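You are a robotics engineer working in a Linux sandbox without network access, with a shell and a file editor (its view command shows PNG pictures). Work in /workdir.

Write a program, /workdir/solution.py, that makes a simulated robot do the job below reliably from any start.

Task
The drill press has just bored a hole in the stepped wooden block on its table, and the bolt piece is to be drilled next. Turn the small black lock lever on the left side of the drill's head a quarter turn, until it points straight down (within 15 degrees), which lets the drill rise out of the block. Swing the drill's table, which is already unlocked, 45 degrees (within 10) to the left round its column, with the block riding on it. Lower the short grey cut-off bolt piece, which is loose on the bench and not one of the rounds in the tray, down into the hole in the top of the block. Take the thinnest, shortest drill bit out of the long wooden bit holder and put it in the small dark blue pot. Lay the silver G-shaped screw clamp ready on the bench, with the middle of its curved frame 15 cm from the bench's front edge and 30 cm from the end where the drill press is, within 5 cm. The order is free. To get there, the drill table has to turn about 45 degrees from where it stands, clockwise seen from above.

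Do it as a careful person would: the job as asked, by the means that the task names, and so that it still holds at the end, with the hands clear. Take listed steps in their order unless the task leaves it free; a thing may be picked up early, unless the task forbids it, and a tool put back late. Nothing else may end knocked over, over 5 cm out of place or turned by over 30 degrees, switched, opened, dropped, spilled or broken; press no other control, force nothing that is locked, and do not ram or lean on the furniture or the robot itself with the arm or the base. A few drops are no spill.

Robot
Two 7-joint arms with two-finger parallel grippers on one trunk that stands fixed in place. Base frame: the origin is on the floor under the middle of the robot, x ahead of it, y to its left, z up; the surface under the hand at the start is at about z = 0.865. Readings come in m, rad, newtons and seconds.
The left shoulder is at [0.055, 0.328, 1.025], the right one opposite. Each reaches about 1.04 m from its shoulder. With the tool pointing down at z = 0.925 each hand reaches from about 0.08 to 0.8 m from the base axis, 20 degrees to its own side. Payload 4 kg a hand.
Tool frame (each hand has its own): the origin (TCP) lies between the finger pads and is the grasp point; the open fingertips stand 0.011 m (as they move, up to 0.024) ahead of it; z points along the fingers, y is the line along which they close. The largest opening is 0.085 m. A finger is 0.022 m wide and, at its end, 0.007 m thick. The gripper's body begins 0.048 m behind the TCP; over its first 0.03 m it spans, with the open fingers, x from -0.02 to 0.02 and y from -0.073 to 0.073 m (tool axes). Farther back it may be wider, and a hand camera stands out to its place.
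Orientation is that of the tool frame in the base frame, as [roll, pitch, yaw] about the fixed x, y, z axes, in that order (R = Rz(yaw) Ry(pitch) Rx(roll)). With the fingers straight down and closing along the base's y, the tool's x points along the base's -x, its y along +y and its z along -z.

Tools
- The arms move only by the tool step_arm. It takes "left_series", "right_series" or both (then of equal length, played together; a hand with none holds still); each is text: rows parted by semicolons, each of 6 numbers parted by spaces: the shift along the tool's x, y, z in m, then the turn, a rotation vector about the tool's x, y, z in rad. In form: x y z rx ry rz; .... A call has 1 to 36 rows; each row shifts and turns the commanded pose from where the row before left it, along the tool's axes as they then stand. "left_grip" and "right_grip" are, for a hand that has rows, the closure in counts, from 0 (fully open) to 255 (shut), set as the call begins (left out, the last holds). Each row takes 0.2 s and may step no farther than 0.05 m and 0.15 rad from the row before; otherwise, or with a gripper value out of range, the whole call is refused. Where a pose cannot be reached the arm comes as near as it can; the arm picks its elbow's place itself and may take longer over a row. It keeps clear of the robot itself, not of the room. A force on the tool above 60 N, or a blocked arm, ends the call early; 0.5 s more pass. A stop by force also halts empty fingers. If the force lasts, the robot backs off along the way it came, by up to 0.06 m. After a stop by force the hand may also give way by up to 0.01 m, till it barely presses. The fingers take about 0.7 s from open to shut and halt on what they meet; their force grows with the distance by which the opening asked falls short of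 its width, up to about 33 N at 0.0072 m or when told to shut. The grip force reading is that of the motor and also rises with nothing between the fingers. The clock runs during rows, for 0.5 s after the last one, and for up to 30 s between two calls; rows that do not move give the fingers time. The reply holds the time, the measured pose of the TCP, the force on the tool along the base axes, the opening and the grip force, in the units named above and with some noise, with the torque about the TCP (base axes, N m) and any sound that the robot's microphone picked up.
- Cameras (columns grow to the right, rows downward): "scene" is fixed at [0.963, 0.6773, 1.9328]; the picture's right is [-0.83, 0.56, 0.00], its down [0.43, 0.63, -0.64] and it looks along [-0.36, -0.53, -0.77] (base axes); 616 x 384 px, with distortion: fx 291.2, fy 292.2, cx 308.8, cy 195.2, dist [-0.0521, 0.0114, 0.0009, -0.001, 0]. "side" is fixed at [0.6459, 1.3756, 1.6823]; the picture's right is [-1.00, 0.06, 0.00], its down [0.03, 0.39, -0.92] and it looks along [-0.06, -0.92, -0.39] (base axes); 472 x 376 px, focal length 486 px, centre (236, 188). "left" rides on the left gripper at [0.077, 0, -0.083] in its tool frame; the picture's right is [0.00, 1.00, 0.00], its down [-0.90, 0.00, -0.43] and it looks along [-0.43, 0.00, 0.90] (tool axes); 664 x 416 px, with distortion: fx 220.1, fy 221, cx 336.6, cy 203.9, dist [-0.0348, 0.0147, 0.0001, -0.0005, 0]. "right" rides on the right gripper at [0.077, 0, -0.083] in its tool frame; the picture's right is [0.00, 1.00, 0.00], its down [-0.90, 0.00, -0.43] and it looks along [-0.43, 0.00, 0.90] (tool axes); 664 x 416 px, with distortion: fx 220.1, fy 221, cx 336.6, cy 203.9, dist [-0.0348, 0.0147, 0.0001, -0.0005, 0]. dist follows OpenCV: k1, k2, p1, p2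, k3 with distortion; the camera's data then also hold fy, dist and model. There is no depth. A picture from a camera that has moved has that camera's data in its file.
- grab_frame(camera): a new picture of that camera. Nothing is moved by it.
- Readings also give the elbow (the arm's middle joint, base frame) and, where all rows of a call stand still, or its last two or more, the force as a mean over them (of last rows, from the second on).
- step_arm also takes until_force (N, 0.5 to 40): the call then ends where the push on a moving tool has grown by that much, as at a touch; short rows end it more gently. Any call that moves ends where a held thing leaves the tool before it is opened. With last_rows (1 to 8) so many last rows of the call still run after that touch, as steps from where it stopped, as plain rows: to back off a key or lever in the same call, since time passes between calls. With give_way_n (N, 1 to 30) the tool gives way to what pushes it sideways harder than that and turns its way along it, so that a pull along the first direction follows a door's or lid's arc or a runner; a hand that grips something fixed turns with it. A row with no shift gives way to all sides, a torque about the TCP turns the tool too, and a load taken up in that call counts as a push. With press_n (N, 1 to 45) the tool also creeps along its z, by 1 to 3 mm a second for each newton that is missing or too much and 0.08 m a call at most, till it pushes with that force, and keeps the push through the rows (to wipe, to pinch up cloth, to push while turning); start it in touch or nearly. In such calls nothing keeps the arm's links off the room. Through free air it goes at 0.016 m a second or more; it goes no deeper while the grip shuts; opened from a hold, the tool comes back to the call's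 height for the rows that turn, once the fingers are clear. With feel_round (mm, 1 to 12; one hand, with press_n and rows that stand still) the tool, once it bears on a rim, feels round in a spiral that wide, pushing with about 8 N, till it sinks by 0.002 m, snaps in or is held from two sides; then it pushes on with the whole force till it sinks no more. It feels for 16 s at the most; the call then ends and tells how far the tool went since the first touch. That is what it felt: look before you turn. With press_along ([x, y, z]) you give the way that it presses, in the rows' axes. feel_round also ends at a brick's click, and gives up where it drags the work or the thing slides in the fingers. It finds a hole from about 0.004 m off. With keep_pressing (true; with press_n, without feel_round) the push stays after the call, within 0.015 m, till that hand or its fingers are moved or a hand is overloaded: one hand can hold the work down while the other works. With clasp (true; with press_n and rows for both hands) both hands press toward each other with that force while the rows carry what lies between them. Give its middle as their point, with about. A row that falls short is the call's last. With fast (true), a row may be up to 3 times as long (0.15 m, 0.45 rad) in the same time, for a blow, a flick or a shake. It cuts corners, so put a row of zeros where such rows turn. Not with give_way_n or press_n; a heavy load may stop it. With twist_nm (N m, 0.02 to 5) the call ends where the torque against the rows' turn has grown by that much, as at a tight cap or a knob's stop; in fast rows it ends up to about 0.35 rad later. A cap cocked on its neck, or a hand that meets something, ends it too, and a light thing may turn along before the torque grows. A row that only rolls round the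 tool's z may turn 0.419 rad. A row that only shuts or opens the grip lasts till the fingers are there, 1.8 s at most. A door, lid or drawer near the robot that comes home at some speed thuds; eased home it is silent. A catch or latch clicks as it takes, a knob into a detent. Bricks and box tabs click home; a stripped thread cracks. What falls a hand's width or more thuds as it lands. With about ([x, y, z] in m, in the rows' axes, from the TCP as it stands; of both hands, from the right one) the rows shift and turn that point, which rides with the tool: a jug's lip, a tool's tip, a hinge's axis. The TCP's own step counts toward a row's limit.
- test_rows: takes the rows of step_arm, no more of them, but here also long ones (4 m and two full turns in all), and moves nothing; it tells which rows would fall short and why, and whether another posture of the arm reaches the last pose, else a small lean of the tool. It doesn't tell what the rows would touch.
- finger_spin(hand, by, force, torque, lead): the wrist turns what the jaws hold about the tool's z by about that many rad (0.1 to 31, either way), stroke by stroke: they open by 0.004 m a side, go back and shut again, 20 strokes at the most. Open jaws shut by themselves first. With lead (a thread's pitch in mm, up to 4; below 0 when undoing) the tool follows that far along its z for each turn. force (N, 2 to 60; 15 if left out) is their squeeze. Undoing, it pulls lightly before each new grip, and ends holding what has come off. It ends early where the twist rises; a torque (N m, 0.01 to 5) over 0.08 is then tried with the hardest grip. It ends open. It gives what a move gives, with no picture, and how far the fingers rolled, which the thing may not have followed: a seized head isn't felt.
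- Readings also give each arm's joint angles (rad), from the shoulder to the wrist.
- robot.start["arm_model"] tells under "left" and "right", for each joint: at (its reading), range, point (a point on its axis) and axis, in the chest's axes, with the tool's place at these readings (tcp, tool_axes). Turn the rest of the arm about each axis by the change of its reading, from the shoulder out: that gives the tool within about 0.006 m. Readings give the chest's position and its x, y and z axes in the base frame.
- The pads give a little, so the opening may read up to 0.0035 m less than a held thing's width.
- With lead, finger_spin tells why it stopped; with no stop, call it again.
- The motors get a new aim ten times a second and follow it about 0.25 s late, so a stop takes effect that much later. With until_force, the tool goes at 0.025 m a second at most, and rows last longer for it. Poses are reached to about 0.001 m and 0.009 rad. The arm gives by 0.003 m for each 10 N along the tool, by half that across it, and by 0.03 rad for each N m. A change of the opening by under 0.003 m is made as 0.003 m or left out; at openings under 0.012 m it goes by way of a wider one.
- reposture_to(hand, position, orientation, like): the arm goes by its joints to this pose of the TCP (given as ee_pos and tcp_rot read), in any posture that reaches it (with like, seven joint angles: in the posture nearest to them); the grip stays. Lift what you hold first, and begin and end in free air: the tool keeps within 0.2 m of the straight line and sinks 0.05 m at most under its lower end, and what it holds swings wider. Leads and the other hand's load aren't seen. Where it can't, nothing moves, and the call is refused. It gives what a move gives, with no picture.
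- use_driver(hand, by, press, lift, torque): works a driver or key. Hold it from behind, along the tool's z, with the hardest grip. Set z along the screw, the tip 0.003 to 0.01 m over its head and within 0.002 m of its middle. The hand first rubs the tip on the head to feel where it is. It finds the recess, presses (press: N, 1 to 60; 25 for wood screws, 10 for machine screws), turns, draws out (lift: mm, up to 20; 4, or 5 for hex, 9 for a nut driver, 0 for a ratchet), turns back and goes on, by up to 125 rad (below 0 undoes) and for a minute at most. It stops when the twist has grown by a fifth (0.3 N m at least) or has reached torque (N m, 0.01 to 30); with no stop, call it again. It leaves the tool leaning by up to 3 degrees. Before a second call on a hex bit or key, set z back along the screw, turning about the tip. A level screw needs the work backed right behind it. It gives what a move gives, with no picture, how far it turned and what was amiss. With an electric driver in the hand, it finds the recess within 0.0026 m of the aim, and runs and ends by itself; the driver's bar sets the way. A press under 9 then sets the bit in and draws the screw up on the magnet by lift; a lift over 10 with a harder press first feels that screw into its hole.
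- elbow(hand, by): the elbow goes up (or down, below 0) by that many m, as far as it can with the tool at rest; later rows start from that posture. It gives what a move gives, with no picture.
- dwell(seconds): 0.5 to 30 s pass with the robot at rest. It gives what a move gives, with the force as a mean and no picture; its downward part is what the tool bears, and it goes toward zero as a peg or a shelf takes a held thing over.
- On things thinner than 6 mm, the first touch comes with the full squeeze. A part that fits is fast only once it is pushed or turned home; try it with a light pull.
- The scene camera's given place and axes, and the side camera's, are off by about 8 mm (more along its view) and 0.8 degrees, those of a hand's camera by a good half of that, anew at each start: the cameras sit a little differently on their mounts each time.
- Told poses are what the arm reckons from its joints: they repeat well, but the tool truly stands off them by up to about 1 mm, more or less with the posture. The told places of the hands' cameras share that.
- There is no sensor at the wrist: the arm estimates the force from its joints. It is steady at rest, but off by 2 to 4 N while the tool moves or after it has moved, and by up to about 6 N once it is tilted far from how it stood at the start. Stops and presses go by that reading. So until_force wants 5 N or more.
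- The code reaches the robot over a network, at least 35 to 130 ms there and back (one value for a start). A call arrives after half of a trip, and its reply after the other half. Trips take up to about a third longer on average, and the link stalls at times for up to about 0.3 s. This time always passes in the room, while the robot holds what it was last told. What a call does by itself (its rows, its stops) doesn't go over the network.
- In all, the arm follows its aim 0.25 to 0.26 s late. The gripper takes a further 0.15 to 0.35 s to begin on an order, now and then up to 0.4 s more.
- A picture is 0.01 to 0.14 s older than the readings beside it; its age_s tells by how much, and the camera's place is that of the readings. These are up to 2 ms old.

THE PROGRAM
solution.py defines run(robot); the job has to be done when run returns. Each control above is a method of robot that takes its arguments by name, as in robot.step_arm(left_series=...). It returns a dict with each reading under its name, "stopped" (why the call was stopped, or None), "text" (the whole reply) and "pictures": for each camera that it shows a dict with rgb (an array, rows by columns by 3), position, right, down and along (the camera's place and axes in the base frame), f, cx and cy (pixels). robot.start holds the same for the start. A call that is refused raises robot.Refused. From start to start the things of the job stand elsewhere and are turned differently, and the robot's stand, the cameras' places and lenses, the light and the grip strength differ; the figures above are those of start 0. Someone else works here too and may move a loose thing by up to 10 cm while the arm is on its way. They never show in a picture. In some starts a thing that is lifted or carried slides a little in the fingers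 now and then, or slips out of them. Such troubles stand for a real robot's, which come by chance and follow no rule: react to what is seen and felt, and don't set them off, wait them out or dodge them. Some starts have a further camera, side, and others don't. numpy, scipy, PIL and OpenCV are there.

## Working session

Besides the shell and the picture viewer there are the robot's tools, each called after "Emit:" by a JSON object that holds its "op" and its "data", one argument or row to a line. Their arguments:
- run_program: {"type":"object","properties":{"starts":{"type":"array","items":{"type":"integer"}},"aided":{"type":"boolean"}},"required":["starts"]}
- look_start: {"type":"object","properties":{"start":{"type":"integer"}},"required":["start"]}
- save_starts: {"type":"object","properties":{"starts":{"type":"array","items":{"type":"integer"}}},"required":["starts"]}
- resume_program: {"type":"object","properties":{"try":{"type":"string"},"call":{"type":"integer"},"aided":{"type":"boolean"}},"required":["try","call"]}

Start 0 reads:
t: 0.0
left_ee_pos: [0.3735, 0.3352, 1.1293]
left_tcp_rot: [3.142, 0.002, -3.142]
left_force: [0.0, 0.0, 0.0]
left_torque: [0.0, 0.0, 0.0]
left_grip_width: 0.0851
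left_finger_force: 0.1
left_joint angles: [-1.899, -0.354, -1.36, 1.569, -0.347, 1.644, -2.615]
left_elbow: [0.0989, 0.1832, 1.4173]
right_ee_pos: [0.3737, -0.3356, 1.129]
right_tcp_rot: [-3.141, 0.0, 3.14]
right_force: [0.0, 0.0, 0.0]
right_torque: [0.0, 0.0, 0.0]
right_grip_width: 0.0851
right_finger_force: 0.1
right_joint angles: [1.82, -0.483, 1.223, 1.621, 0.456, 1.684, 2.559]
right_elbow: [0.1161, -0.5119, 1.4001]
chest position: [-0.0001, 0.0001, 1.0247]
chest axes: [[1.0, 0.0, 0.0], [0.0, 1.0, 0.0], [0.0, 0.0, 1.0]]
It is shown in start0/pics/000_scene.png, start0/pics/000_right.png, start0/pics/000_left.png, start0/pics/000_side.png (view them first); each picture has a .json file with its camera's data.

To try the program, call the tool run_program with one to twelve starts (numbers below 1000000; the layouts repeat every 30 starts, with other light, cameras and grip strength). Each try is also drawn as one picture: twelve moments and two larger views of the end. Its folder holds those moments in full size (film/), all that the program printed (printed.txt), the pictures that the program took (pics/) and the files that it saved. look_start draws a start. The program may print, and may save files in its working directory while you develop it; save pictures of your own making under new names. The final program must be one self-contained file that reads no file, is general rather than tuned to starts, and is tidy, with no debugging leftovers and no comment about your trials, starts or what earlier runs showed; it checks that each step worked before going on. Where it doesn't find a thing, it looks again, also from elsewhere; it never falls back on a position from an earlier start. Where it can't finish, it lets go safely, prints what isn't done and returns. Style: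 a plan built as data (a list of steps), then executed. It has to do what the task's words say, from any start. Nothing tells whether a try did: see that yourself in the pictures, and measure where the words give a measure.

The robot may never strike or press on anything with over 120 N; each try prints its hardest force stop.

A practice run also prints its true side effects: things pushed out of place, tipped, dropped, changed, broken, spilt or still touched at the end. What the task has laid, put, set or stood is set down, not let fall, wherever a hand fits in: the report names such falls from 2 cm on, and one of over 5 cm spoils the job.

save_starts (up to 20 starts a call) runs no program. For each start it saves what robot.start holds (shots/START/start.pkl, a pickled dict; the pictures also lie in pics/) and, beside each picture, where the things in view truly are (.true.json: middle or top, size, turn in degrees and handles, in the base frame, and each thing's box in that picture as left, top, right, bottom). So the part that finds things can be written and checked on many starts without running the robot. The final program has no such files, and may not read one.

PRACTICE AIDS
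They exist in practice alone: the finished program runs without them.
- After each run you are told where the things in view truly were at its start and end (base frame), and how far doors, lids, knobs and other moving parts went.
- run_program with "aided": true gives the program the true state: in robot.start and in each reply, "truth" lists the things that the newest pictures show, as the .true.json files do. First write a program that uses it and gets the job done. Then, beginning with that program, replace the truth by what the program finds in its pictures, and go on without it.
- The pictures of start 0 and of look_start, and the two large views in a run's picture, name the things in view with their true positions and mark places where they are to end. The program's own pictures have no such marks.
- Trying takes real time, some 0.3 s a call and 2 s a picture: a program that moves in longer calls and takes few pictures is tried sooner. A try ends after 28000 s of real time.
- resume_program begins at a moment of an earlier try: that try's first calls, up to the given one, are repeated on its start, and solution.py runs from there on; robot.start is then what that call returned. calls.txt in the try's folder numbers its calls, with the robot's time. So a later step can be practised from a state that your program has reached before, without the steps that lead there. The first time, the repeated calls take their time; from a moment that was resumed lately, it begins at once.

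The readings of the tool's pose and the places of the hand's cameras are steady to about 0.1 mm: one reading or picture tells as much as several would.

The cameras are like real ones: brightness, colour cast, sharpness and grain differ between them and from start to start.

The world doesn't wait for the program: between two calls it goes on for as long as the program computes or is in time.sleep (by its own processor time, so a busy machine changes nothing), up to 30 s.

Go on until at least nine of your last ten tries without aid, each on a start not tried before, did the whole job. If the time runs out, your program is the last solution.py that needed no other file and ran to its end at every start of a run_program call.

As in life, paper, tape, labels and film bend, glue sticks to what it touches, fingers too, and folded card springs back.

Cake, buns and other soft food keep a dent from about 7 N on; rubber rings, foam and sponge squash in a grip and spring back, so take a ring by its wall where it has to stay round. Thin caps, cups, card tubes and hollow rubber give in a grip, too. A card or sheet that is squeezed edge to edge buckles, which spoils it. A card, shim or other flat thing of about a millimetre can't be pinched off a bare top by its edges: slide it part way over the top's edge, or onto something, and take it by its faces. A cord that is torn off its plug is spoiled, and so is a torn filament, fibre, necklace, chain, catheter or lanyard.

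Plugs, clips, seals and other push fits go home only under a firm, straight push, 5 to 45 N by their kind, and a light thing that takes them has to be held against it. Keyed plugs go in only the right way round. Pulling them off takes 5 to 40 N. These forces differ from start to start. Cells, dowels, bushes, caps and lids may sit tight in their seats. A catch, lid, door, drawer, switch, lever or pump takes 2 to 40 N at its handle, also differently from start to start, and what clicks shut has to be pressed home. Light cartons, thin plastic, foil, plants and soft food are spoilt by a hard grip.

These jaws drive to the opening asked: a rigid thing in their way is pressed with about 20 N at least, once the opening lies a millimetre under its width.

```bash
cd /workdir; ls -laR . | head -60; cat start0/pics/*.json; nproc; free -g; python3 -V; pip list 2>/dev/null
```

```text
.:
total 16
drwxr-xr-x  4 agent agent 4096 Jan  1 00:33 .
drwxr-xr-x 22 root  root  4096 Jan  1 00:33 ..
drwxr-xr-x  2 agent agent 4096 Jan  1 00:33 pics
drwxr-xr-x  3 agent agent 4096 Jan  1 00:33 start0

./pics:
total 8
drwxr-xr-x 2 agent agent 4096 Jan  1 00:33 .
drwxr-xr-x 4 agent agent 4096 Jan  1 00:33 ..

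./start0:
total 12
drwxr-xr-x 3 agent agent 4096 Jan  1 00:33 .
drwxr-xr-x 4 agent agent 4096 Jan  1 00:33 ..
drwxr-xr-x 2 agent agent 4096 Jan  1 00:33 pics

./start0/pics:
total 1312
drwxr-xr-x 2 agent agent   4096 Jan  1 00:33 .
drwxr-xr-x 3 agent agent   4096 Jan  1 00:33 ..
-rw-r--r-- 1 agent agent    276 Jan  1  1970 000_left.json
-rw-r--r-- 1 agent agent 385369 Jan  1  1970 000_left.png
-rw-r--r-- 1 agent agent    274 Jan  1  1970 000_right.json
-rw-r--r-- 1 agent agent 311250 Jan  1  1970 000_right.png
-rw-r--r-- 1 agent agent    275 Jan  1  1970 000_scene.json
-rw-r--r-- 1 agent agent 342622 Jan  1  1970 000_scene.png
-rw-r--r-- 1 agent agent    195 Jan  1  1970 000_side.json
-rw-r--r-- 1 agent agent 273209 Jan  1  1970 000_side.png
{"position": [0.2972, 0.3358, 1.2126], "right": [-0.0003, 1.0, -0.0003], "down": [0.9026, 0.0004, 0.4305], "along": [0.4305, -0.0001, -0.9026], "f": 220.1, "cx": 336.6, "cy": 203.9, "fy": 221.0, "dist": [-0.0348, 0.0147, 0.0001, -0.0005, 0], "model": "radial", "age_s": 0.031}{"position": [0.2976, -0.335, 1.2112], "right": [0.0004, 1.0, -0.0004], "down": [0.903, -0.0002, 0.4297], "along": [0.4297, -0.0005, -0.903], "f": 220.1, "cx": 336.6, "cy": 203.9, "fy": 221.0, "dist": [-0.0348, 0.0147, 0.0001, -0.0005, 0], "model": "radial", "age_s": 0.053}{"position": [0.963, 0.6773, 1.9328], "right": [-0.8259, 0.5638, 0.0], "down": [0.4329, 0.6342, -0.6406], "along": [-0.3612, -0.5291, -0.7679], "f": 291.2, "cx": 308.8, "cy": 195.2, "fy": 292.2, "dist": [-0.0521, 0.0114, 0.0009, -0.001, 0], "model": "radial", "age_s": 0.048}{"position": [0.6459, 1.3756, 1.6823], "right": [-0.9979, 0.0646, 0.0], "down": [0.0252, 0.3888, -0.921], "along": [-0.0595, -0.9191, -0.3896], "f": 486.0, "cx": 236.0, "cy": 188.0, "age_s": 0.1}2
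               total        used        free      shared  buff/cache   available
Mem:               3           0           3           0           0           3
Swap:              0           0           0
Python 3.13.15
```

View /workdir/start0/pics/000_scene.png

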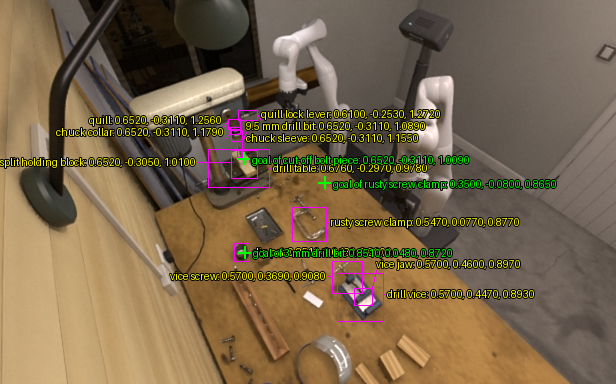

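View /workdir/start0/pics/000_right.png

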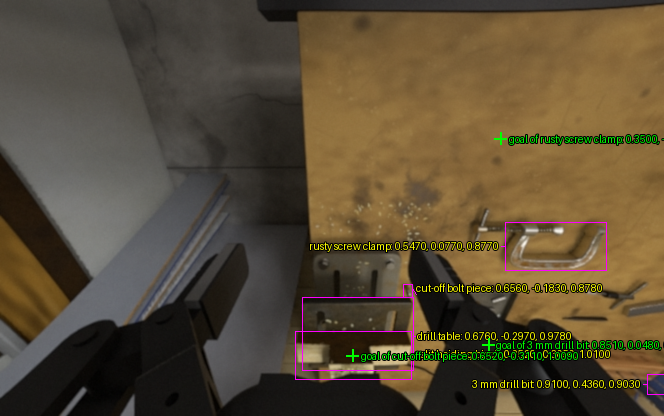

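View /workdir/start0/pics/000_left.png

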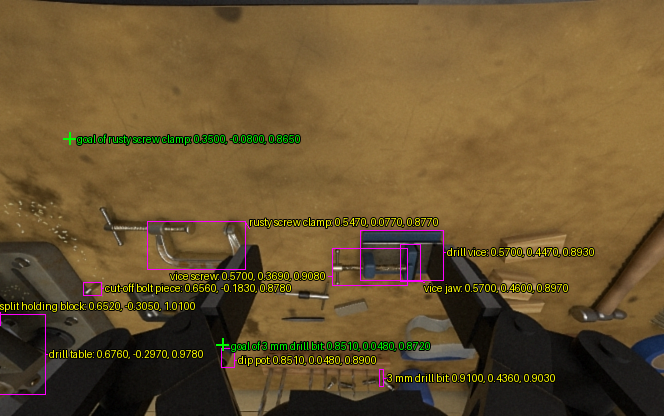

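View /workdir/start0/pics/000_side.png

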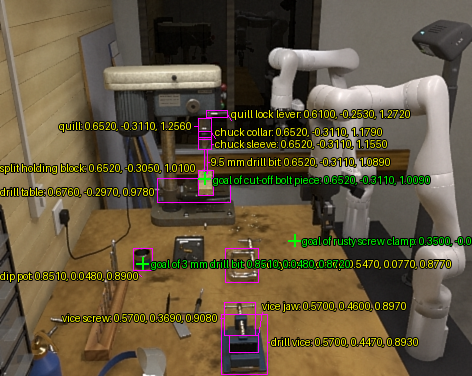

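Emit:
{"op": "save_starts", "data": {
  "starts": [0,1,2,3,4,5,6,7,8,9,10,11,12,13,14,15,16,17,18,19]
}}

```text
shots/0: start.pkl, pics/000_scene.true.json, pics/000_right.true.json, pics/000_left.true.json, pics/000_side.true.json
shots/1: start.pkl, pics/000_scene.true.json, pics/000_right.true.json, pics/000_left.true.json, pics/000_side.true.json
shots/2: start.pkl, pics/000_scene.true.json, pics/000_right.true.json, pics/000_left.true.json, pics/000_side.true.json
shots/3: start.pkl, pics/000_scene.true.json, pics/000_right.true.json, pics/000_left.true.json, pics/000_side.true.json
shots/4: start.pkl, pics/000_scene.true.json, pics/000_right.true.json, pics/000_left.true.json, pics/000_side.true.json
shots/5: start.pkl, pics/000_scene.true.json, pics/000_right.true.json, pics/000_left.true.json, pics/000_side.true.json
shots/6: start.pkl, pics/000_scene.true.json, pics/000_right.true.json, pics/000_left.true.json, pics/000_side.true.json
shots/7: start.pkl, pics/000_scene.true.json, pics/000_right.true.json, pics/000_left.true.json, pics/000_side.true.json
shots/8: start.pkl, pics/000_scene.true.json, pics/000_right.true.json, pics/000_left.true.json, pics/000_side.true.json
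shots/9: start.pkl, pics/000_scene.true.json, pics/000_right.true.json, pics/000_left.true.json, pics/000_side.true.json
shots/10: start.pkl, pics/000_scene.true.json, pics/000_right.true.json, pics/000_left.true.json, pics/000_side.true.json
shots/11: start.pkl, pics/000_scene.true.json, pics/000_right.true.json, pics/000_left.true.json, pics/000_side.true.json
shots/12: start.pkl, pics/000_scene.true.json, pics/000_right.true.json, pics/000_left.true.json, pics/000_side.true.json
shots/13: start.pkl, pics/000_scene.true.json, pics/000_right.true.json, pics/000_left.true.json, pics/000_side.true.json
shots/14: start.pkl, pics/000_scene.true.json, pics/000_right.true.json, pics/000_left.true.json, pics/000_side.true.json
shots/15: start.pkl, pics/000_scene.true.json, pics/000_right.true.json, pics/000_left.true.json, pics/000_side.true.json
shots/16: start.pkl, pics/000_scene.true.json, pics/000_right.true.json, pics/000_left.true.json, pics/000_side.true.json
shots/17: start.pkl, pics/000_scene.true.json, pics/000_right.true.json, pics/000_left.true.json, pics/000_side.true.json
shots/18: start.pkl, pics/000_scene.true.json, pics/000_right.true.json, pics/000_left.true.json, pics/000_side.true.json
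shots/19: start.pkl, pics/000_scene.true.json, pics/000_right.true.json, pics/000_left.true.json, pics/000_side.true.json
```

Emit:
{"op": "save_starts", "data": {
  "starts": [20,21,22,23,24,25,26,27,28,29]
}}

```text
shots/20: start.pkl, pics/000_scene.true.json, pics/000_right.true.json, pics/000_left.true.json, pics/000_side.true.json
shots/21: start.pkl, pics/000_scene.true.json, pics/000_right.true.json, pics/000_left.true.json, pics/000_side.true.json
shots/22: start.pkl, pics/000_scene.true.json, pics/000_right.true.json, pics/000_left.true.json, pics/000_side.true.json
shots/23: start.pkl, pics/000_scene.true.json, pics/000_right.true.json, pics/000_left.true.json, pics/000_side.true.json
shots/24: start.pkl, pics/000_scene.true.json, pics/000_right.true.json, pics/000_left.true.json, pics/000_side.true.json
shots/25: start.pkl, pics/000_scene.true.json, pics/000_right.true.json, pics/000_left.true.json, pics/000_side.true.json
shots/26: start.pkl, pics/000_scene.true.json, pics/000_right.true.json, pics/000_left.true.json, pics/000_side.true.json
shots/27: start.pkl, pics/000_scene.true.json, pics/000_right.true.json, pics/000_left.true.json, pics/000_side.true.json
shots/28: start.pkl, pics/000_scene.true.json, pics/000_right.true.json, pics/000_left.true.json, pics/000_side.true.json
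shots/29: start.pkl, pics/000_scene.true.json, pics/000_right.true.json, pics/000_left.true.json, pics/000_side.true.json
```

```bash
cd /workdir; ls shots/0 shots/0/pics; cat shots/0/pics/000_scene.true.json; echo; cat shots/0/pics/000_left.true.json; python3 -c "
import pickle
d=pickle.load(open('shots/0/start.pkl','rb'))
for k,v in d.items():
    if k=='pictures':
        for c,p in v.items(): print(c,{a:(b if a!='rgb' else b.shape) for a,b in p.items()})
    else: print(k,v)
"; python3 -c "
import numpy,scipy,cv2,PIL; print(numpy.__version__,scipy.__version__,cv2.__version__,PIL.__version__)
import pkgutil; print([m.name for m in pkgutil.iter_modules() if 'site-packages' in str(m.module_finder)])"; which gcc g++ cc
```

```text
shots/0:
pics
start.pkl

shots/0/pics:
000_left.json
000_left.png
000_left.true.json
000_right.json
000_right.png
000_right.true.json
000_scene.json
000_scene.png
000_scene.true.json
000_side.json
000_side.png
000_side.true.json
{"time_s": 0.0, "things": [{"name": "quill lock lever", "centre": [0.61, -0.253, 1.272], "handles": [[0.589, -0.252, 1.272]], "moves": "turns", "axis": [-0.08, 1.0, 0.0], "pivot": [0.635, -0.262, 1.272], "now": 90.0, "shut_open": [0.0, 90.0], "box": [238, 110, 257, 120]}, {"name": "drill table", "centre": [0.676, -0.297, 0.978], "handles": [[0.565, -0.3, 0.981]], "moves": "turns", "axis": [0.0, 0.0, -1.0], "pivot": [0.781, -0.3, 0.987], "now": 0.0, "shut_open": [0.0, 60.0], "box": [208, 149, 269, 187]}, {"name": "cut-off bolt piece", "centre": [0.656, -0.183, 0.878], "size": [0.01, 0.01, 0.027], "yaw": -9.0, "tilt": 0, "foot_top_z": [0.865, 0.892]}, {"name": "holding block bore", "top": [0.652, -0.311, 1.009], "size": [0.01, 0.01], "yaw": -90.0}, {"name": "3 mm drill bit", "centre": [0.91, 0.436, 0.903], "size": [0.003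, 0.003, 0.061], "yaw": 30.0, "tilt": 180, "foot_top_z": [0.873, 0.934]}, {"name": "dip pot", "centre": [0.851, 0.048, 0.89], "size": [0.052, 0.052, 0.05], "yaw": 48.0, "tilt": 0, "foot_top_z": [0.865, 0.915], "box": [234, 243, 249, 261]}, {"name": "rusty screw clamp", "centre": [0.547, 0.077, 0.877], "size": [0.16, 0.099, 0.025], "yaw": -91.0, "tilt": 0, "foot_top_z": [0.864, 0.89], "box": [292, 207, 326, 241]}, {"name": "workbench", "top": [0.65, 0.54, 0.865], "size": [1.44, 0.84], "yaw": -90.0}, {"name": "chuck sleeve", "centre": [0.652, -0.311, 1.155], "handles": [[0.652, -0.311, 1.159]], "moves": "turns", "axis": [0.0, 0.0, 1.0], "pivot": [0.652, -0.311, 1.2], "now": 0.0, "shut_open": [-290.0, 700.0], "box": [231, 130, 242, 141]}, {"name": "9.5 mm drill bit", "centre": [0.652, -0.311, 1.089], "size": [0.01, 0.01, 0.13], "yaw": -90.0, "tilt": 0, "foot_top_z": [1.024, 1.154], "box": [237, 141, 242, 157]}, {"name": "chuck collar", "centre": [0.652, -0.311, 1.179], "handles": [[0.652, -0.311, 1.181]], "moves": "turns", "axis": [0.0, 0.0, -1.0], "pivot": [0.652, -0.311, 1.2], "now": -0.0, "shut_open": [0.0, 360.0], "box": [230, 127, 240, 134]}, {"name": "vice screw", "centre": [0.57, 0.369, 0.908], "handles": [[0.57, 0.33, 0.908]], "moves": "turns", "axis": [0.0, 1.0, 0.0], "pivot": [0.57, 0.322, 0.908], "now": -0.0, "shut_open": [-4200.0, 3540.0], "box": [332, 261, 362, 293]}, {"name": "quill", "centre": [0.652, -0.311, 1.256], "moves": "slides", "axis": [0.0, 0.0, -1.0], "now": -0.0, "shut_open": [-0.036, 0.014], "box": [228, 119, 240, 129]}, {"name": "split holding block", "centre": [0.652, -0.305, 1.01], "size": [0.172, 0.052, 0.047], "yaw": -90.0, "tilt": 0, "foot_top_z": [0.987, 1.034], "box": [231, 150, 257, 178]}, {"name": "vice jaw", "centre": [0.57, 0.46, 0.897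], "moves": "slides", "axis": [0.0, 1.0, 0.0], "now": -0.0, "shut_open": [-0.035, 0.03], "box": [354, 288, 372, 305]}, {"name": "drill vice", "centre": [0.57, 0.447, 0.893], "size": [0.145, 0.1, 0.056], "yaw": -90.0, "tilt": 0, "foot_top_z": [0.865, 0.921], "box": [337, 273, 383, 321]}]}
{"time_s": 0.0, "things": [{"name": "quill lock lever", "centre": [0.61, -0.253, 1.272], "handles": [[0.589, -0.252, 1.272]], "moves": "turns", "axis": [-0.08, 1.0, 0.0], "pivot": [0.635, -0.262, 1.272], "now": 90.0, "shut_open": [0.0, 90.0]}, {"name": "drill table", "centre": [0.676, -0.297, 0.978], "handles": [[0.565, -0.3, 0.981]], "moves": "turns", "axis": [0.0, 0.0, -1.0], "pivot": [0.781, -0.3, 0.987], "now": 0.0, "shut_open": [0.0, 60.0], "box": [-23, 314, 45, 394]}, {"name": "cut-off bolt piece", "centre": [0.656, -0.183, 0.878], "size": [0.01, 0.01, 0.027], "yaw": -9.0, "tilt": 0, "foot_top_z": [0.865, 0.892], "box": [83, 282, 101, 295]}, {"name": "holding block bore", "top": [0.652, -0.311, 1.009], "size": [0.01, 0.01], "yaw": -90.0}, {"name": "3 mm drill bit", "centre": [0.91, 0.436, 0.903], "size": [0.003, 0.003, 0.061], "yaw": 30.0, "tilt": 180, "foot_top_z": [0.873, 0.934], "box": [379, 369, 383, 386]}, {"name": "dip pot", "centre": [0.851, 0.048, 0.89], "size": [0.052, 0.052, 0.05], "yaw": 48.0, "tilt": 0, "foot_top_z": [0.865, 0.915], "box": [221, 348, 234, 367]}, {"name": "rusty screw clamp", "centre": [0.547, 0.077, 0.877], "size": [0.16, 0.099, 0.025], "yaw": -91.0, "tilt": 0, "foot_top_z": [0.864, 0.89], "box": [147, 221, 245, 269]}, {"name": "workbench", "top": [0.65, 0.54, 0.865], "size": [1.44, 0.84], "yaw": -90.0}, {"name": "chuck sleeve", "centre": [0.652, -0.311, 1.155], "handles": [[0.652, -0.311, 1.159]], "moves": "turns", "axis": [0.0, 0.0, 1.0], "pivot": [0.652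, -0.311, 1.2], "now": 0.0, "shut_open": [-290.0, 700.0]}, {"name": "9.5 mm drill bit", "centre": [0.652, -0.311, 1.089], "size": [0.01, 0.01, 0.13], "yaw": -90.0, "tilt": 0, "foot_top_z": [1.024, 1.154]}, {"name": "chuck collar", "centre": [0.652, -0.311, 1.179], "handles": [[0.652, -0.311, 1.181]], "moves": "turns", "axis": [0.0, 0.0, -1.0], "pivot": [0.652, -0.311, 1.2], "now": -0.0, "shut_open": [0.0, 360.0]}, {"name": "vice screw", "centre": [0.57, 0.369, 0.908], "handles": [[0.57, 0.33, 0.908]], "moves": "turns", "axis": [0.0, 1.0, 0.0], "pivot": [0.57, 0.322, 0.908], "now": -0.0, "shut_open": [-4200.0, 3540.0], "box": [332, 248, 407, 285]}, {"name": "quill", "centre": [0.652, -0.311, 1.256], "moves": "slides", "axis": [0.0, 0.0, -1.0], "now": -0.0, "shut_open": [-0.036, 0.014]}, {"name": "split holding block", "centre": [0.652, -0.305, 1.01], "size": [0.172, 0.052, 0.047], "yaw": -90.0, "tilt": 0, "foot_top_z": [0.987, 1.034], "box": [-20, 340, -1, 365]}, {"name": "vice jaw", "centre": [0.57, 0.46, 0.897], "moves": "slides", "axis": [0.0, 1.0, 0.0], "now": -0.0, "shut_open": [-0.035, 0.03], "box": [400, 244, 420, 281]}, {"name": "drill vice", "centre": [0.57, 0.447, 0.893], "size": [0.145, 0.1, 0.056], "yaw": -90.0, "tilt": 0, "foot_top_z": [0.865, 0.921], "box": [360, 230, 443, 280]}]}stopped None
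text t: 0.0
left_ee_pos: [0.3735, 0.3352, 1.1293]
left_tcp_rot: [3.142, 0.002, -3.142]
left_force: [0.0, 0.0, 0.0]
left_torque: [0.0, 0.0, 0.0]
left_grip_width: 0.0851
left_finger_force: 0.1
left_joint angles: [-1.899, -0.354, -1.36, 1.569, -0.347, 1.644, -2.615]
left_elbow: [0.0989, 0.1832, 1.4173]
right_ee_pos: [0.3737, -0.3356, 1.129]
right_tcp_rot: [-3.141, 0.0, 3.14]
right_force: [0.0, 0.0, 0.0]
right_torque: [0.0, 0.0, 0.0]
right_grip_width: 0.0851
right_finger_force: 0.1
right_joint angles: [1.82, -0.483, 1.223, 1.621, 0.456, 1.684, 2.559]
right_elbow: [0.1161, -0.5119, 1.4001]
chest position: [-0.0001, 0.0001, 1.0247]
chest axes: [[1.0, 0.0, 0.0], [0.0, 1.0, 0.0], [0.0, 0.0, 1.0]]
t 0.0
left_ee_pos [0.3735, 0.3352, 1.1293]
left_tcp_rot [3.142, 0.002, -3.142]
left_force [0.0, 0.0, 0.0]
left_torque [0.0, 0.0, 0.0]
left_grip_width 0.0851
left_finger_force 0.1
left_joint angles [-1.899, -0.354, -1.36, 1.569, -0.347, 1.644, -2.615]
left_elbow [0.0989, 0.1832, 1.4173]
right_ee_pos [0.3737, -0.3356, 1.129]
right_tcp_rot [-3.141, 0.0, 3.14]
right_force [0.0, 0.0, 0.0]
right_torque [0.0, 0.0, 0.0]
right_grip_width 0.0851
right_finger_force 0.1
right_joint angles [1.82, -0.483, 1.223, 1.621, 0.456, 1.684, 2.559]
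right_elbow [0.1161, -0.5119, 1.4001]
chest position [-0.0001, 0.0001, 1.0247]
chest axes [[1.0, 0.0, 0.0], [0.0, 1.0, 0.0], [0.0, 0.0, 1.0]]
scene {'position': array([0.963 , 0.6773, 1.9328]), 'right': array([-0.8259,  0.5638,  0.    ]), 'down': array([ 0.4329,  0.6342, -0.6406]), 'along': array([-0.3612, -0.5291, -0.7679]), 'f': 291.2, 'cx': 308.8, 'cy': 195.2, 'fy': 292.2, 'dist': array([-0.0521,  0.0114,  0.0009, -0.001 ,  0.    ]), 'model': 'radial', 'age_s': 0.048, 'rgb': (384, 616, 3)}
right {'position': array([ 0.2976, -0.335 ,  1.2112]), 'right': array([ 4.e-04,  1.e+00, -4.e-04]), 'down': array([ 9.030e-01, -2.000e-04,  4.297e-01]), 'along': array([ 4.297e-01, -5.000e-04, -9.030e-01]), 'f': 220.1, 'cx': 336.6, 'cy': 203.9, 'fy': 221.0, 'dist': array([-0.0348,  0.0147,  0.0001, -0.0005,  0.    ]), 'model': 'radial', 'age_s': 0.053, 'rgb': (416, 664, 3)}
left {'position': array([0.2972, 0.3358, 1.2126]), 'right': array([-3.e-04,  1.e+00, -3.e-04]), 'down': array([9.026e-01, 4.000e-04, 4.305e-01]), 'along': array([ 4.305e-01, -1.000e-04, -9.026e-01]), 'f': 220.1, 'cx': 336.6, 'cy': 203.9, 'fy': 221.0, 'dist': array([-0.0348,  0.0147,  0.0001, -0.0005,  0.    ]), 'model': 'radial', 'age_s': 0.031, 'rgb': (416, 664, 3)}
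side {'position': array([0.6459, 1.3756, 1.6823]), 'right': array([-0.9979,  0.0646,  0.    ]), 'down': array([ 0.0252,  0.3888, -0.921 ]), 'along': array([-0.0595, -0.9191, -0.3896]), 'f': 486.0, 'cx': 236.0, 'cy': 188.0, 'age_s': 0.1, 'rgb': (376, 472, 3)}
arm_model {'left': {'at': [-1.89909, -0.35413, -1.35891, 1.56835, -0.34732, 1.64497, -2.61485], 'range': [[-3.05433, 3.05433], [-2.19911, 2.19911], [-3.05433, 3.05433], [0.03491, 2.53073], [-3.05433, 3.05433], [-2.04204, 2.04204], [-3.05433, 3.05433]], 'point': [[0.06, 0.33, -0.1284], [0.0549, 0.3283, 0.0], [0.0724, 0.2572, 0.1973], [0.0991, 0.183, 0.3925], [0.2819, 0.2824, 0.406], [0.3733, 0.3353, 0.414], [0.3736, 0.3352, 0.2465]], 'axis': [[0.0, 0.0, -1.0], [-0.9466, -0.3225, 0.0], [0.1118, -0.3282, 0.938], [-0.4948, 0.8001, 0.339], [0.862, 0.5013, 0.0751], [-0.5027, 0.8645, -0.0004], [0.0012, 0.0002, -1.0]], 'slides': [False, False, False, False, False, False, False], 'tcp': [0.3738, 0.3352, 0.1045], 'tool_axes': [[-1.0, 0.0001, -0.0012], [0.0001, 1.0, 0.0002], [0.0012, 0.0002, -1.0]]}, 'right': {'at': [1.82003, -0.48293, 1.224, 1.62106, 0.45553, 1.68407, 2.55935], 'range': [[-3.05433, 3.05433], [-2.19911, 2.19911], [-3.05433, 3.05433], [0.03491, 2.53073], [-3.05433, 3.05433], [-2.04204, 2.04204], [-3.05433, 3.05433]], 'point': [[0.06, -0.33, -0.1284], [0.0652, -0.3287, 0.0], [0.0955, -0.4218, 0.1863], [0.1162, -0.5119, 0.3754], [0.2858, -0.3935, 0.4018], [0.3737, -0.3356, 0.4138], [0.3737, -0.3355, 0.2463]], 'axis': [[0.0, 0.0, 1.0], [-0.9691, -0.2467, 0.0], [-0.1145, 0.4501, -0.8856], [-0.5348, 0.7234, 0.4368], [-0.8304, -0.5456, -0.1131], [-0.5491, 0.8358, -0.0004], [-0.0003, 0.0003, 1.0]], 'slides': [False, False, False, False, False, False, False], 'tcp': [0.3737, -0.3355, 0.1043], 'tool_axes': [[-1.0, 0.001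, -0.0003], [0.001, 1.0, -0.0003], [0.0003, -0.0003, -1.0]]}}
2.3.5 1.16.1 4.12.0 12.3.0
['OpenGL', 'PIL', 'absl', 'etils', 'fsspec', 'glfw', 'importlib_resources', 'mujoco', 'numpy', 'scipy', 'typing_extensions', 'zipp']which: no gcc in (/usr/local/sbin:/usr/local/bin:/usr/sbin:/usr/bin:/sbin:/bin)
which: no g++ in (/usr/local/sbin:/usr/local/bin:/usr/sbin:/usr/bin:/sbin:/bin)
which: no cc in (/usr/local/sbin:/usr/local/bin:/usr/sbin:/usr/bin:/sbin:/bin)
```

```bash
cd /workdir; cat > tr.py <<'E'
import json,glob,pickle,numpy as np
def truth(s):
    out={}
    for f in sorted(glob.glob(f'shots/{s}/pics/*.true.json')):
        for t in json.load(open(f))['things']:
            out.setdefault(t['name'],t)
    return out
def start(s): return pickle.load(open(f'shots/{s}/start.pkl','rb'))
E
python3 -c "
from tr import *
for s in range(30):
    T=truth(s); d=start(s)
    print('==',s,list(d['pictures']), d['left_ee_pos'],d['right_ee_pos'],d['chest position'])
    g=lambda n,*k:' '.join(str(T[n].get(x)) for x in k) if n in T else None
    print('  lever',g('quill lock lever','pivot','axis','handles','now'),'| table',g('drill table','pivot','handles','now'))
    print('  bore',g('holding block bore','top','yaw'),'bolt',g('cut-off bolt piece','centre','yaw','tilt'),'bit',g('3 mm drill bit','centre','tilt'))
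    print('  pot',g('dip pot','centre'),'clamp',g('rusty screw clamp','centre','yaw','tilt'),'bench',g('workbench','top','yaw'),'vice',g('drill vice','centre','yaw'), set(T)-set(truth(0)))
"
```

```text
== 0 ['scene', 'right', 'left', 'side'] [0.3735, 0.3352, 1.1293] [0.3737, -0.3356, 1.129] [-0.0001, 0.0001, 1.0247]
  lever [0.635, -0.262, 1.272] [-0.08, 1.0, 0.0] [[0.589, -0.252, 1.272]] 90.0 | table [0.781, -0.3, 0.987] [[0.565, -0.3, 0.981]] 0.0
  bore [0.652, -0.311, 1.009] -90.0 bolt [0.656, -0.183, 0.878] -9.0 0 bit [0.91, 0.436, 0.903] 180
  pot [0.851, 0.048, 0.89] clamp [0.547, 0.077, 0.877] -91.0 0 bench [0.65, 0.54, 0.865] -90.0 vice [0.57, 0.447, 0.893] -90.0 set()
== 1 ['scene', 'right', 'left', 'side'] [0.3738, 0.3355, 1.1295] [0.3737, -0.3349, 1.1291] [0.0, -0.0, 1.0248]
  lever [0.685, -0.362, 1.272] [-0.08, 1.0, 0.0] [[0.639, -0.352, 1.272]] 90.0 | table [0.831, -0.4, 0.987] [[0.615, -0.4, 0.981]] 0.0
  bore [0.702, -0.411, 1.009] -90.0 bolt [0.391, -0.286, 0.878] 153.0 0 bit None
  pot [0.867, -0.11, 0.89] clamp [0.602, 0.045, 0.877] -90.0 0 bench [0.7, 0.44, 0.865] -90.0 vice [0.62, 0.347, 0.893] -90.0 {'middle bench drawer'}
== 2 ['scene', 'right', 'left', 'side'] [0.3738, 0.336, 1.1293] [0.3743, -0.3354, 1.1296] [0.0, 0.0002, 1.0249]
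  lever [0.635, -0.212, 1.272] [-0.08, 1.0, 0.0] [[0.589, -0.202, 1.272]] 90.0 | table [0.781, -0.25, 0.987] [[0.565, -0.25, 0.981]] 0.0
  bore [0.652, -0.261, 1.009] -90.0 bolt [0.277, -0.092, 0.878] -39.0 0 bit None
  pot [1.003, 0.131, 0.89] clamp [0.552, 0.195, 0.877] -90.0 0 bench [0.65, 0.59, 0.865] -90.0 vice None {'start button', 'stop button', 'speed dial'}
== 3 ['scene', 'right', 'left', 'side'] [0.3738, 0.3357, 1.1294] [0.3742, -0.3347, 1.1292] [0.0, 0.0001, 1.0249]
  lever [0.635, -0.312, 1.272] [-0.08, 1.0, 0.0] [[0.589, -0.302, 1.272]] 90.0 | table [0.781, -0.35, 0.987] [[0.565, -0.35, 0.981]] 0.0
  bore [0.652, -0.361, 1.009] -90.0 bolt [0.431, -0.237, 0.878] -132.0 0 bit [0.91, 0.386, 0.903] 180
  pot [1.015, 0.078, 0.89] clamp [0.552, 0.095, 0.877] -90.0 0 bench [0.65, 0.49, 0.865] -90.0 vice None {'start button', 'speed dial'}
== 4 ['scene', 'right', 'left', 'side'] [0.3742, 0.3349, 1.1296] [0.3731, -0.3349, 1.129] [-0.0001, 0.0, 1.0248]
  lever [0.635, -0.412, 1.272] [-0.08, 1.0, 0.0] [[0.589, -0.402, 1.272]] 90.0 | table [0.781, -0.45, 0.987] [[0.565, -0.45, 0.981]] 0.0
  bore [0.652, -0.461, 1.009] -90.0 bolt [0.495, -0.114, 0.878] -68.0 0 bit None
  pot [0.98, -0.066, 0.89] clamp [0.552, -0.005, 0.877] -90.0 0 bench [0.65, 0.39, 0.865] -90.0 vice [0.57, 0.297, 0.893] -90.0 {'start button', 'stop button', 'speed dial'}
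== 5 ['scene', 'right', 'left', 'side'] [0.3737, 0.3356, 1.1291] [0.3741, -0.3354, 1.1296] [-0.0001, -0.0001, 1.0251]
  lever [0.685, -0.362, 1.272] [-0.08, 1.0, 0.0] [[0.639, -0.352, 1.272]] 90.0 | table [0.831, -0.4, 0.987] [[0.615, -0.4, 0.981]] 0.0
  bore [0.702, -0.411, 1.009] -90.0 bolt [0.514, -0.117, 0.878] -27.0 0 bit None
  pot [0.884, 0.259, 0.89] clamp [0.602, 0.045, 0.877] -90.0 0 bench [0.7, 0.44, 0.865] -90.0 vice [0.62, 0.347, 0.893] -90.0 {'start button', 'stop button', 'speed dial'}
== 6 ['scene', 'right', 'left', 'side'] [0.3739, 0.3347, 1.1297] [0.3734, -0.3353, 1.1293] [-0.0002, -0.0002, 1.0247]
  lever [0.635, -0.212, 1.272] [-0.08, 1.0, 0.0] [[0.589, -0.202, 1.272]] 90.0 | table [0.781, -0.25, 0.987] [[0.565, -0.25, 0.981]] 0.0
  bore [0.652, -0.261, 1.009] -90.0 bolt [0.451, 0.116, 0.878] 17.0 0 bit [0.91, 0.486, 0.903] 180
  pot [1.034, 0.134, 0.89] clamp [0.552, 0.195, 0.877] -90.0 0 bench [0.65, 0.59, 0.865] -90.0 vice None {'start button', 'stop button', 'speed dial'}
== 7 ['scene', 'right', 'left', 'side'] [0.374, 0.3352, 1.1293] [0.374, -0.3354, 1.1292] [0.0002, 0.0001, 1.0249]
  lever [0.635, -0.312, 1.272] [-0.08, 1.0, 0.0] [[0.589, -0.302, 1.272]] 90.0 | table [0.781, -0.35, 0.987] [[0.565, -0.35, 0.981]] 0.0
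  bore [0.652, -0.361, 1.009] -90.0 bolt [0.455, 0.069, 0.878] 97.0 0 bit [0.91, 0.386, 0.903] 180
  pot [0.998, 0.081, 0.89] clamp [0.552, 0.095, 0.877] -90.0 0 bench [0.65, 0.49, 0.865] -90.0 vice None {'start button', 'stop button', 'speed dial'}
== 8 ['scene', 'right', 'left', 'side'] [0.3736, 0.3354, 1.1284] [0.3742, -0.3354, 1.1295] [0.0002, 0.0, 1.0247]
  lever [0.635, -0.212, 1.272] [-0.08, 1.0, 0.0] [[0.589, -0.202, 1.272]] 90.0 | table [0.781, -0.25, 0.987] [[0.565, -0.25, 0.981]] 0.0
  bore [0.652, -0.261, 1.009] -90.0 bolt [0.294, -0.138, 0.878] 105.0 0 bit None
  pot [0.821, 0.024, 0.89] clamp [0.552, 0.195, 0.877] -90.0 0 bench [0.65, 0.59, 0.865] -90.0 vice None {'start button', 'speed dial', 'clamp pad'}
== 9 ['scene', 'right', 'left', 'side'] [0.3737, 0.335, 1.1295] [0.3738, -0.3354, 1.1296] [0.0001, 0.0001, 1.0247]
  lever [0.635, -0.212, 1.272] [-0.08, 1.0, 0.0] [[0.589, -0.202, 1.272]] 90.0 | table [0.781, -0.25, 0.987] [[0.565, -0.25, 0.981]] 0.0
  bore [0.652, -0.261, 1.009] -90.0 bolt [0.283, -0.041, 0.878] -143.0 0 bit [0.91, 0.486, 0.903] 180
  pot [1.022, 0.116, 0.89] clamp [0.552, 0.195, 0.877] -90.0 0 bench [0.65, 0.59, 0.865] -90.0 vice None {'start button', 'speed dial'}
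== 10 ['scene', 'right', 'left', 'side'] [0.3739, 0.3352, 1.1293] [0.374, -0.3354, 1.13] [-0.0001, -0.0, 1.0248]
  lever [0.635, -0.112, 1.272] [-0.08, 1.0, 0.0] [[0.589, -0.102, 1.272]] 90.0 | table [0.781, -0.15, 0.987] [[0.565, -0.15, 0.981]] 0.0
  bore [0.652, -0.161, 1.009] -90.0 bolt [0.395, 0.069, 0.878] -165.0 0 bit [0.91, 0.586, 0.903] 180
  pot [1.056, 0.251, 0.89] clamp [0.552, 0.295, 0.877] -90.0 0 bench [0.65, 0.69, 0.865] -90.0 vice None {'start button', 'clamp screw', 'speed dial', 'clamp pad'}
== 11 ['scene', 'right', 'left', 'side'] [0.374, 0.3351, 1.1293] [0.3733, -0.3356, 1.1292] [0.0001, 0.0, 1.0247]
  lever [0.685, -0.362, 1.272] [-0.08, 1.0, 0.0] [[0.639, -0.352, 1.272]] 90.0 | table [0.831, -0.4, 0.987] [[0.615, -0.4, 0.981]] 0.0
  bore [0.702, -0.411, 1.009] -90.0 bolt [0.593, -0.157, 0.878] -41.0 0 bit [0.96, 0.336, 0.903] 180
  pot [0.866, -0.015, 0.89] clamp [0.602, 0.045, 0.877] -90.0 0 bench [0.7, 0.44, 0.865] -90.0 vice None {'start button', 'stop button', 'speed dial'}
== 12 ['scene', 'right', 'left', 'side'] [0.3739, 0.3361, 1.1294] [0.3736, -0.3352, 1.1291] [0.0, -0.0, 1.0249]
  lever [0.635, -0.212, 1.272] [-0.08, 1.0, 0.0] [[0.589, -0.202, 1.272]] 90.0 | table [0.781, -0.25, 0.987] [[0.565, -0.25, 0.981]] 0.0
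  bore [0.652, -0.261, 1.009] -90.0 bolt [0.475, -0.062, 0.878] 25.0 0 bit [0.91, 0.486, 0.903] 180
  pot [0.678, 0.19, 0.89] clamp [0.552, 0.195, 0.877] -90.0 0 bench [0.65, 0.59, 0.865] -90.0 vice None {'speed dial', 'clamp pad'}
== 13 ['scene', 'right', 'left', 'side'] [0.3736, 0.3354, 1.1294] [0.3728, -0.3355, 1.1292] [-0.0, 0.0001, 1.0247]
  lever [0.635, -0.312, 1.272] [-0.08, 1.0, 0.0] [[0.589, -0.302, 1.272]] 90.0 | table [0.781, -0.35, 0.987] [[0.565, -0.35, 0.981]] 0.0
  bore [0.652, -0.361, 1.009] -90.0 bolt [0.349, -0.202, 0.878] -71.0 0 bit [0.91, 0.386, 0.903] 180
  pot [0.816, -0.09, 0.89] clamp [0.552, 0.095, 0.877] -90.0 0 bench [0.65, 0.49, 0.865] -90.0 vice None {'start button', 'speed dial'}
== 14 ['scene', 'right', 'left', 'side'] [0.3731, 0.3354, 1.1291] [0.3736, -0.3353, 1.1292] [0.0, 0.0, 1.025]
  lever [0.635, -0.312, 1.272] [-0.08, 1.0, 0.0] [[0.589, -0.302, 1.272]] 90.0 | table [0.781, -0.35, 0.987] [[0.565, -0.35, 0.981]] 0.0
  bore [0.652, -0.361, 1.009] -90.0 bolt [0.348, -0.095, 0.878] -74.0 0 bit [0.91, 0.386, 0.903] 180
  pot [0.814, 0.14, 0.89] clamp [0.544, 0.097, 0.877] -86.0 0 bench [0.65, 0.49, 0.865] -90.0 vice None {'start button', 'speed dial'}
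== 15 ['scene', 'right', 'left', 'side'] [0.3733, 0.3354, 1.1292] [0.3738, -0.3355, 1.1293] [0.0001, 0.0001, 1.0249]
  lever [0.635, -0.262, 1.272] [-0.08, 1.0, 0.0] [[0.589, -0.252, 1.272]] 90.0 | table [0.781, -0.3, 0.987] [[0.565, -0.3, 0.981]] 0.0
  bore [0.652, -0.311, 1.009] -90.0 bolt [0.425, 0.046, 0.878] -143.0 0 bit [0.91, 0.436, 0.903] 180
  pot [1.017, 0.059, 0.89] clamp [0.551, 0.211, 0.877] -93.0 0 bench [0.65, 0.54, 0.865] -90.0 vice None {'start button', 'speed dial'}
== 16 ['scene', 'right', 'left', 'side'] [0.3739, 0.3355, 1.1295] [0.3735, -0.3355, 1.1293] [0.0002, -0.0001, 1.0249]
  lever [0.635, -0.162, 1.272] [-0.08, 1.0, 0.0] [[0.589, -0.152, 1.272]] 90.0 | table [0.781, -0.2, 0.987] [[0.565, -0.2, 0.981]] 0.0
  bore [0.652, -0.211, 1.009] -90.0 bolt [0.327, -0.033, 0.878] 37.0 0 bit [0.91, 0.536, 0.903] 180
  pot [0.714, 0.23, 0.89] clamp [0.552, 0.245, 0.877] -90.0 0 bench [0.65, 0.64, 0.865] -90.0 vice None {'speed dial', 'clamp pad'}
== 17 ['scene', 'right', 'left', 'side'] [0.3737, 0.3355, 1.1293] [0.3736, -0.3352, 1.1293] [0.0001, -0.0001, 1.0248]
  lever [0.685, -0.462, 1.272] [-0.08, 1.0, 0.0] [[0.639, -0.452, 1.272]] 90.0 | table [0.831, -0.5, 0.987] [[0.615, -0.5, 0.981]] 0.0
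  bore [0.702, -0.511, 1.009] -90.0 bolt [0.488, -0.35, 0.878] -3.0 0 bit None
  pot [0.778, -0.074, 0.89] clamp [0.602, -0.055, 0.877] -90.0 0 bench [0.7, 0.34, 0.865] -90.0 vice [0.62, 0.247, 0.893] -90.0 {'clamp screw', 'speed dial', 'stop button', 'pine offcut', 'start button'}
== 18 ['scene', 'right', 'left', 'side'] [0.3735, 0.3351, 1.129] [0.3741, -0.3355, 1.1292] [0.0001, 0.0001, 1.0249]
  lever [0.735, -0.312, 1.272] [-0.08, 1.0, 0.0] [[0.689, -0.302, 1.272]] 90.0 | table [0.881, -0.35, 0.987] [[0.665, -0.35, 0.981]] 0.0
  bore [0.752, -0.361, 1.009] -90.0 bolt [0.679, -0.177, 0.878] 61.0 0 bit None
  pot [0.747, 0.072, 0.89] clamp [0.652, 0.095, 0.877] -90.0 0 bench [0.75, 0.49, 0.865] -90.0 vice [0.67, 0.397, 0.893] -90.0 {'start button', 'stop button', 'speed dial'}
== 19 ['scene', 'right', 'left', 'side'] [0.3734, 0.3353, 1.1293] [0.3734, -0.3355, 1.1292] [0.0001, 0.0, 1.0247]
  lever [0.685, -0.162, 1.272] [-0.08, 1.0, 0.0] [[0.639, -0.152, 1.272]] 90.0 | table [0.831, -0.2, 0.987] [[0.615, -0.2, 0.981]] 0.0
  bore [0.702, -0.211, 1.009] -90.0 bolt [0.733, -0.067, 0.878] -17.0 0 bit None
  pot [0.773, 0.211, 0.89] clamp [0.602, 0.245, 0.877] -90.0 0 bench [0.7, 0.64, 0.865] -90.0 vice None {'clamp screw', 'clamp pad'}
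== 20 ['scene', 'right', 'left', 'side'] [0.3739, 0.3348, 1.1286] [0.3737, -0.3355, 1.1292] [0.0001, -0.0, 1.025]
  lever [0.635, -0.312, 1.272] [-0.08, 1.0, 0.0] [[0.589, -0.302, 1.272]] 90.0 | table [0.781, -0.35, 0.987] [[0.565, -0.35, 0.981]] 0.0
  bore [0.652, -0.361, 1.009] -90.0 bolt [0.627, -0.037, 0.878] -28.0 0 bit None
  pot [0.833, -0.1, 0.89] clamp [0.552, 0.095, 0.877] -90.0 0 bench [0.65, 0.49, 0.865] -90.0 vice [0.57, 0.397, 0.893] -90.0 {'speed dial'}
== 21 ['scene', 'right', 'left', 'side'] [0.3734, 0.3351, 1.1292] [0.3737, -0.3354, 1.1292] [0.0, 0.0, 1.0249]
  lever [0.635, -0.312, 1.272] [-0.08, 1.0, 0.0] [[0.589, -0.302, 1.272]] 90.0 | table [0.781, -0.35, 0.987] [[0.565, -0.35, 0.981]] 0.0
  bore [0.652, -0.361, 1.009] -90.0 bolt [0.35, -0.109, 0.878] 112.0 0 bit [0.91, 0.386, 0.903] 180
  pot [0.828, -0.129, 0.89] clamp [0.552, 0.095, 0.877] -90.0 0 bench [0.65, 0.49, 0.865] -90.0 vice None {'start button', 'speed dial'}
== 22 ['scene', 'right', 'left', 'side'] [0.3739, 0.3355, 1.1293] [0.3736, -0.3346, 1.1296] [0.0, -0.0001, 1.0249]
  lever [0.685, -0.262, 1.272] [-0.08, 1.0, 0.0] [[0.639, -0.252, 1.272]] 90.0 | table [0.831, -0.3, 0.987] [[0.615, -0.3, 0.981]] 0.0
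  bore [0.702, -0.311, 1.009] -90.0 bolt [0.633, -0.182, 0.878] 48.0 0 bit [0.96, 0.436, 0.903] 180
  pot [0.875, 0.25, 0.89] clamp [0.602, 0.145, 0.877] -90.0 0 bench [0.7, 0.54, 0.865] -90.0 vice [0.62, 0.447, 0.893] -90.0 set()
== 23 ['scene', 'right', 'left', 'side'] [0.3739, 0.3354, 1.1294] [0.3732, -0.3348, 1.1293] [0.0001, -0.0, 1.0248]
  lever [0.635, -0.412, 1.272] [-0.08, 1.0, 0.0] [[0.589, -0.402, 1.272]] 90.0 | table [0.781, -0.45, 0.987] [[0.565, -0.45, 0.981]] 0.0
  bore [0.652, -0.461, 1.009] -90.0 bolt [0.278, -0.232, 0.878] -16.0 0 bit None
  pot [1.002, 0.077, 0.89] clamp [0.536, -0.003, 0.877] -92.0 0 bench [0.65, 0.39, 0.865] -90.0 vice [0.57, 0.297, 0.893] -90.0 {'clamp screw'}
== 24 ['scene', 'right', 'left', 'side'] [0.3741, 0.3356, 1.1294] [0.3733, -0.3355, 1.1294] [-0.0001, 0.0002, 1.0246]
  lever [0.635, -0.212, 1.272] [-0.08, 1.0, 0.0] [[0.589, -0.202, 1.272]] 90.0 | table [0.781, -0.25, 0.987] [[0.565, -0.25, 0.981]] 0.0
  bore [0.652, -0.261, 1.009] -90.0 bolt [0.295, -0.006, 0.878] -34.0 0 bit [0.91, 0.486, 0.903] 180
  pot [0.822, 0.094, 0.89] clamp [0.569, 0.093, 0.877] -80.0 0 bench [0.65, 0.59, 0.865] -90.0 vice None {'start button', 'speed dial'}
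== 25 ['scene', 'right', 'left', 'side'] [0.3743, 0.3347, 1.1297] [0.3735, -0.3357, 1.1293] [0.0, 0.0, 1.0247]
  lever [0.635, -0.412, 1.272] [-0.08, 1.0, 0.0] [[0.589, -0.402, 1.272]] 90.0 | table [0.781, -0.45, 0.987] [[0.565, -0.45, 0.981]] 0.0
  bore [0.652, -0.461, 1.009] -90.0 bolt [0.568, -0.087, 0.878] 25.0 0 bit [0.91, 0.286, 0.903] 180
  pot [1.003, -0.08, 0.89] clamp [0.541, 0.038, 0.877] -84.0 0 bench [0.65, 0.39, 0.865] -90.0 vice [0.57, 0.297, 0.893] -90.0 {'start button', 'speed dial'}
== 26 ['scene', 'right', 'left', 'side'] [0.374, 0.3355, 1.1294] [0.3735, -0.3352, 1.1297] [-0.0, -0.0, 1.0247]
  lever [0.635, -0.412, 1.272] [-0.08, 1.0, 0.0] [[0.589, -0.402, 1.272]] 90.0 | table [0.781, -0.45, 0.987] [[0.565, -0.45, 0.981]] 0.0
  bore [0.652, -0.461, 1.009] -90.0 bolt [0.381, -0.223, 0.878] 121.0 0 bit None
  pot [1.01, 0.069, 0.89] clamp [0.552, -0.005, 0.877] -90.0 0 bench [0.65, 0.39, 0.865] -90.0 vice [0.57, 0.297, 0.893] -90.0 {'start button', 'stop button', 'speed dial'}
== 27 ['scene', 'right', 'left', 'side'] [0.3739, 0.3356, 1.1293] [0.3735, -0.3359, 1.1284] [-0.0, 0.0001, 1.0246]
  lever [0.635, -0.412, 1.272] [-0.08, 1.0, 0.0] [[0.589, -0.402, 1.272]] 90.0 | table [0.781, -0.45, 0.987] [[0.565, -0.45, 0.981]] 0.0
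  bore [0.652, -0.461, 1.009] -90.0 bolt [0.582, -0.116, 0.878] -4.0 0 bit None
  pot [0.834, 0.1, 0.89] clamp [0.552, -0.005, 0.877] -90.0 0 bench [0.65, 0.39, 0.865] -90.0 vice [0.57, 0.297, 0.893] -90.0 {'start button', 'speed dial'}
== 28 ['scene', 'right', 'left', 'side'] [0.3739, 0.3354, 1.1294] [0.3739, -0.3356, 1.1291] [-0.0, 0.0002, 1.0248]
  lever [0.635, -0.312, 1.272] [-0.08, 1.0, 0.0] [[0.589, -0.302, 1.272]] 90.0 | table [0.781, -0.35, 0.987] [[0.565, -0.35, 0.981]] 0.0
  bore [0.652, -0.361, 1.009] -90.0 bolt [0.469, -0.24, 0.878] -43.0 0 bit [0.91, 0.386, 0.903] 180
  pot [0.811, 0.186, 0.89] clamp [0.552, 0.095, 0.877] -90.0 0 bench [0.65, 0.49, 0.865] -90.0 vice None {'start button', 'stop button', 'speed dial'}
== 29 ['scene', 'right', 'left', 'side'] [0.3734, 0.335, 1.1292] [0.3737, -0.3354, 1.1291] [-0.0001, -0.0001, 1.0247]
  lever [0.735, -0.312, 1.272] [-0.08, 1.0, 0.0] [[0.689, -0.302, 1.272]] 90.0 | table [0.881, -0.35, 0.987] [[0.665, -0.35, 0.981]] 0.0
  bore [0.752, -0.361, 1.009] -90.0 bolt [0.38, -0.224, 0.878] 8.0 0 bit None
  pot [0.948, -0.119, 0.89] clamp [0.644, 0.013, 0.877] -83.0 0 bench [0.75, 0.49, 0.865] -90.0 vice [0.67, 0.397, 0.893] -90.0 {'start button', 'stop button', 'speed dial'}
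```

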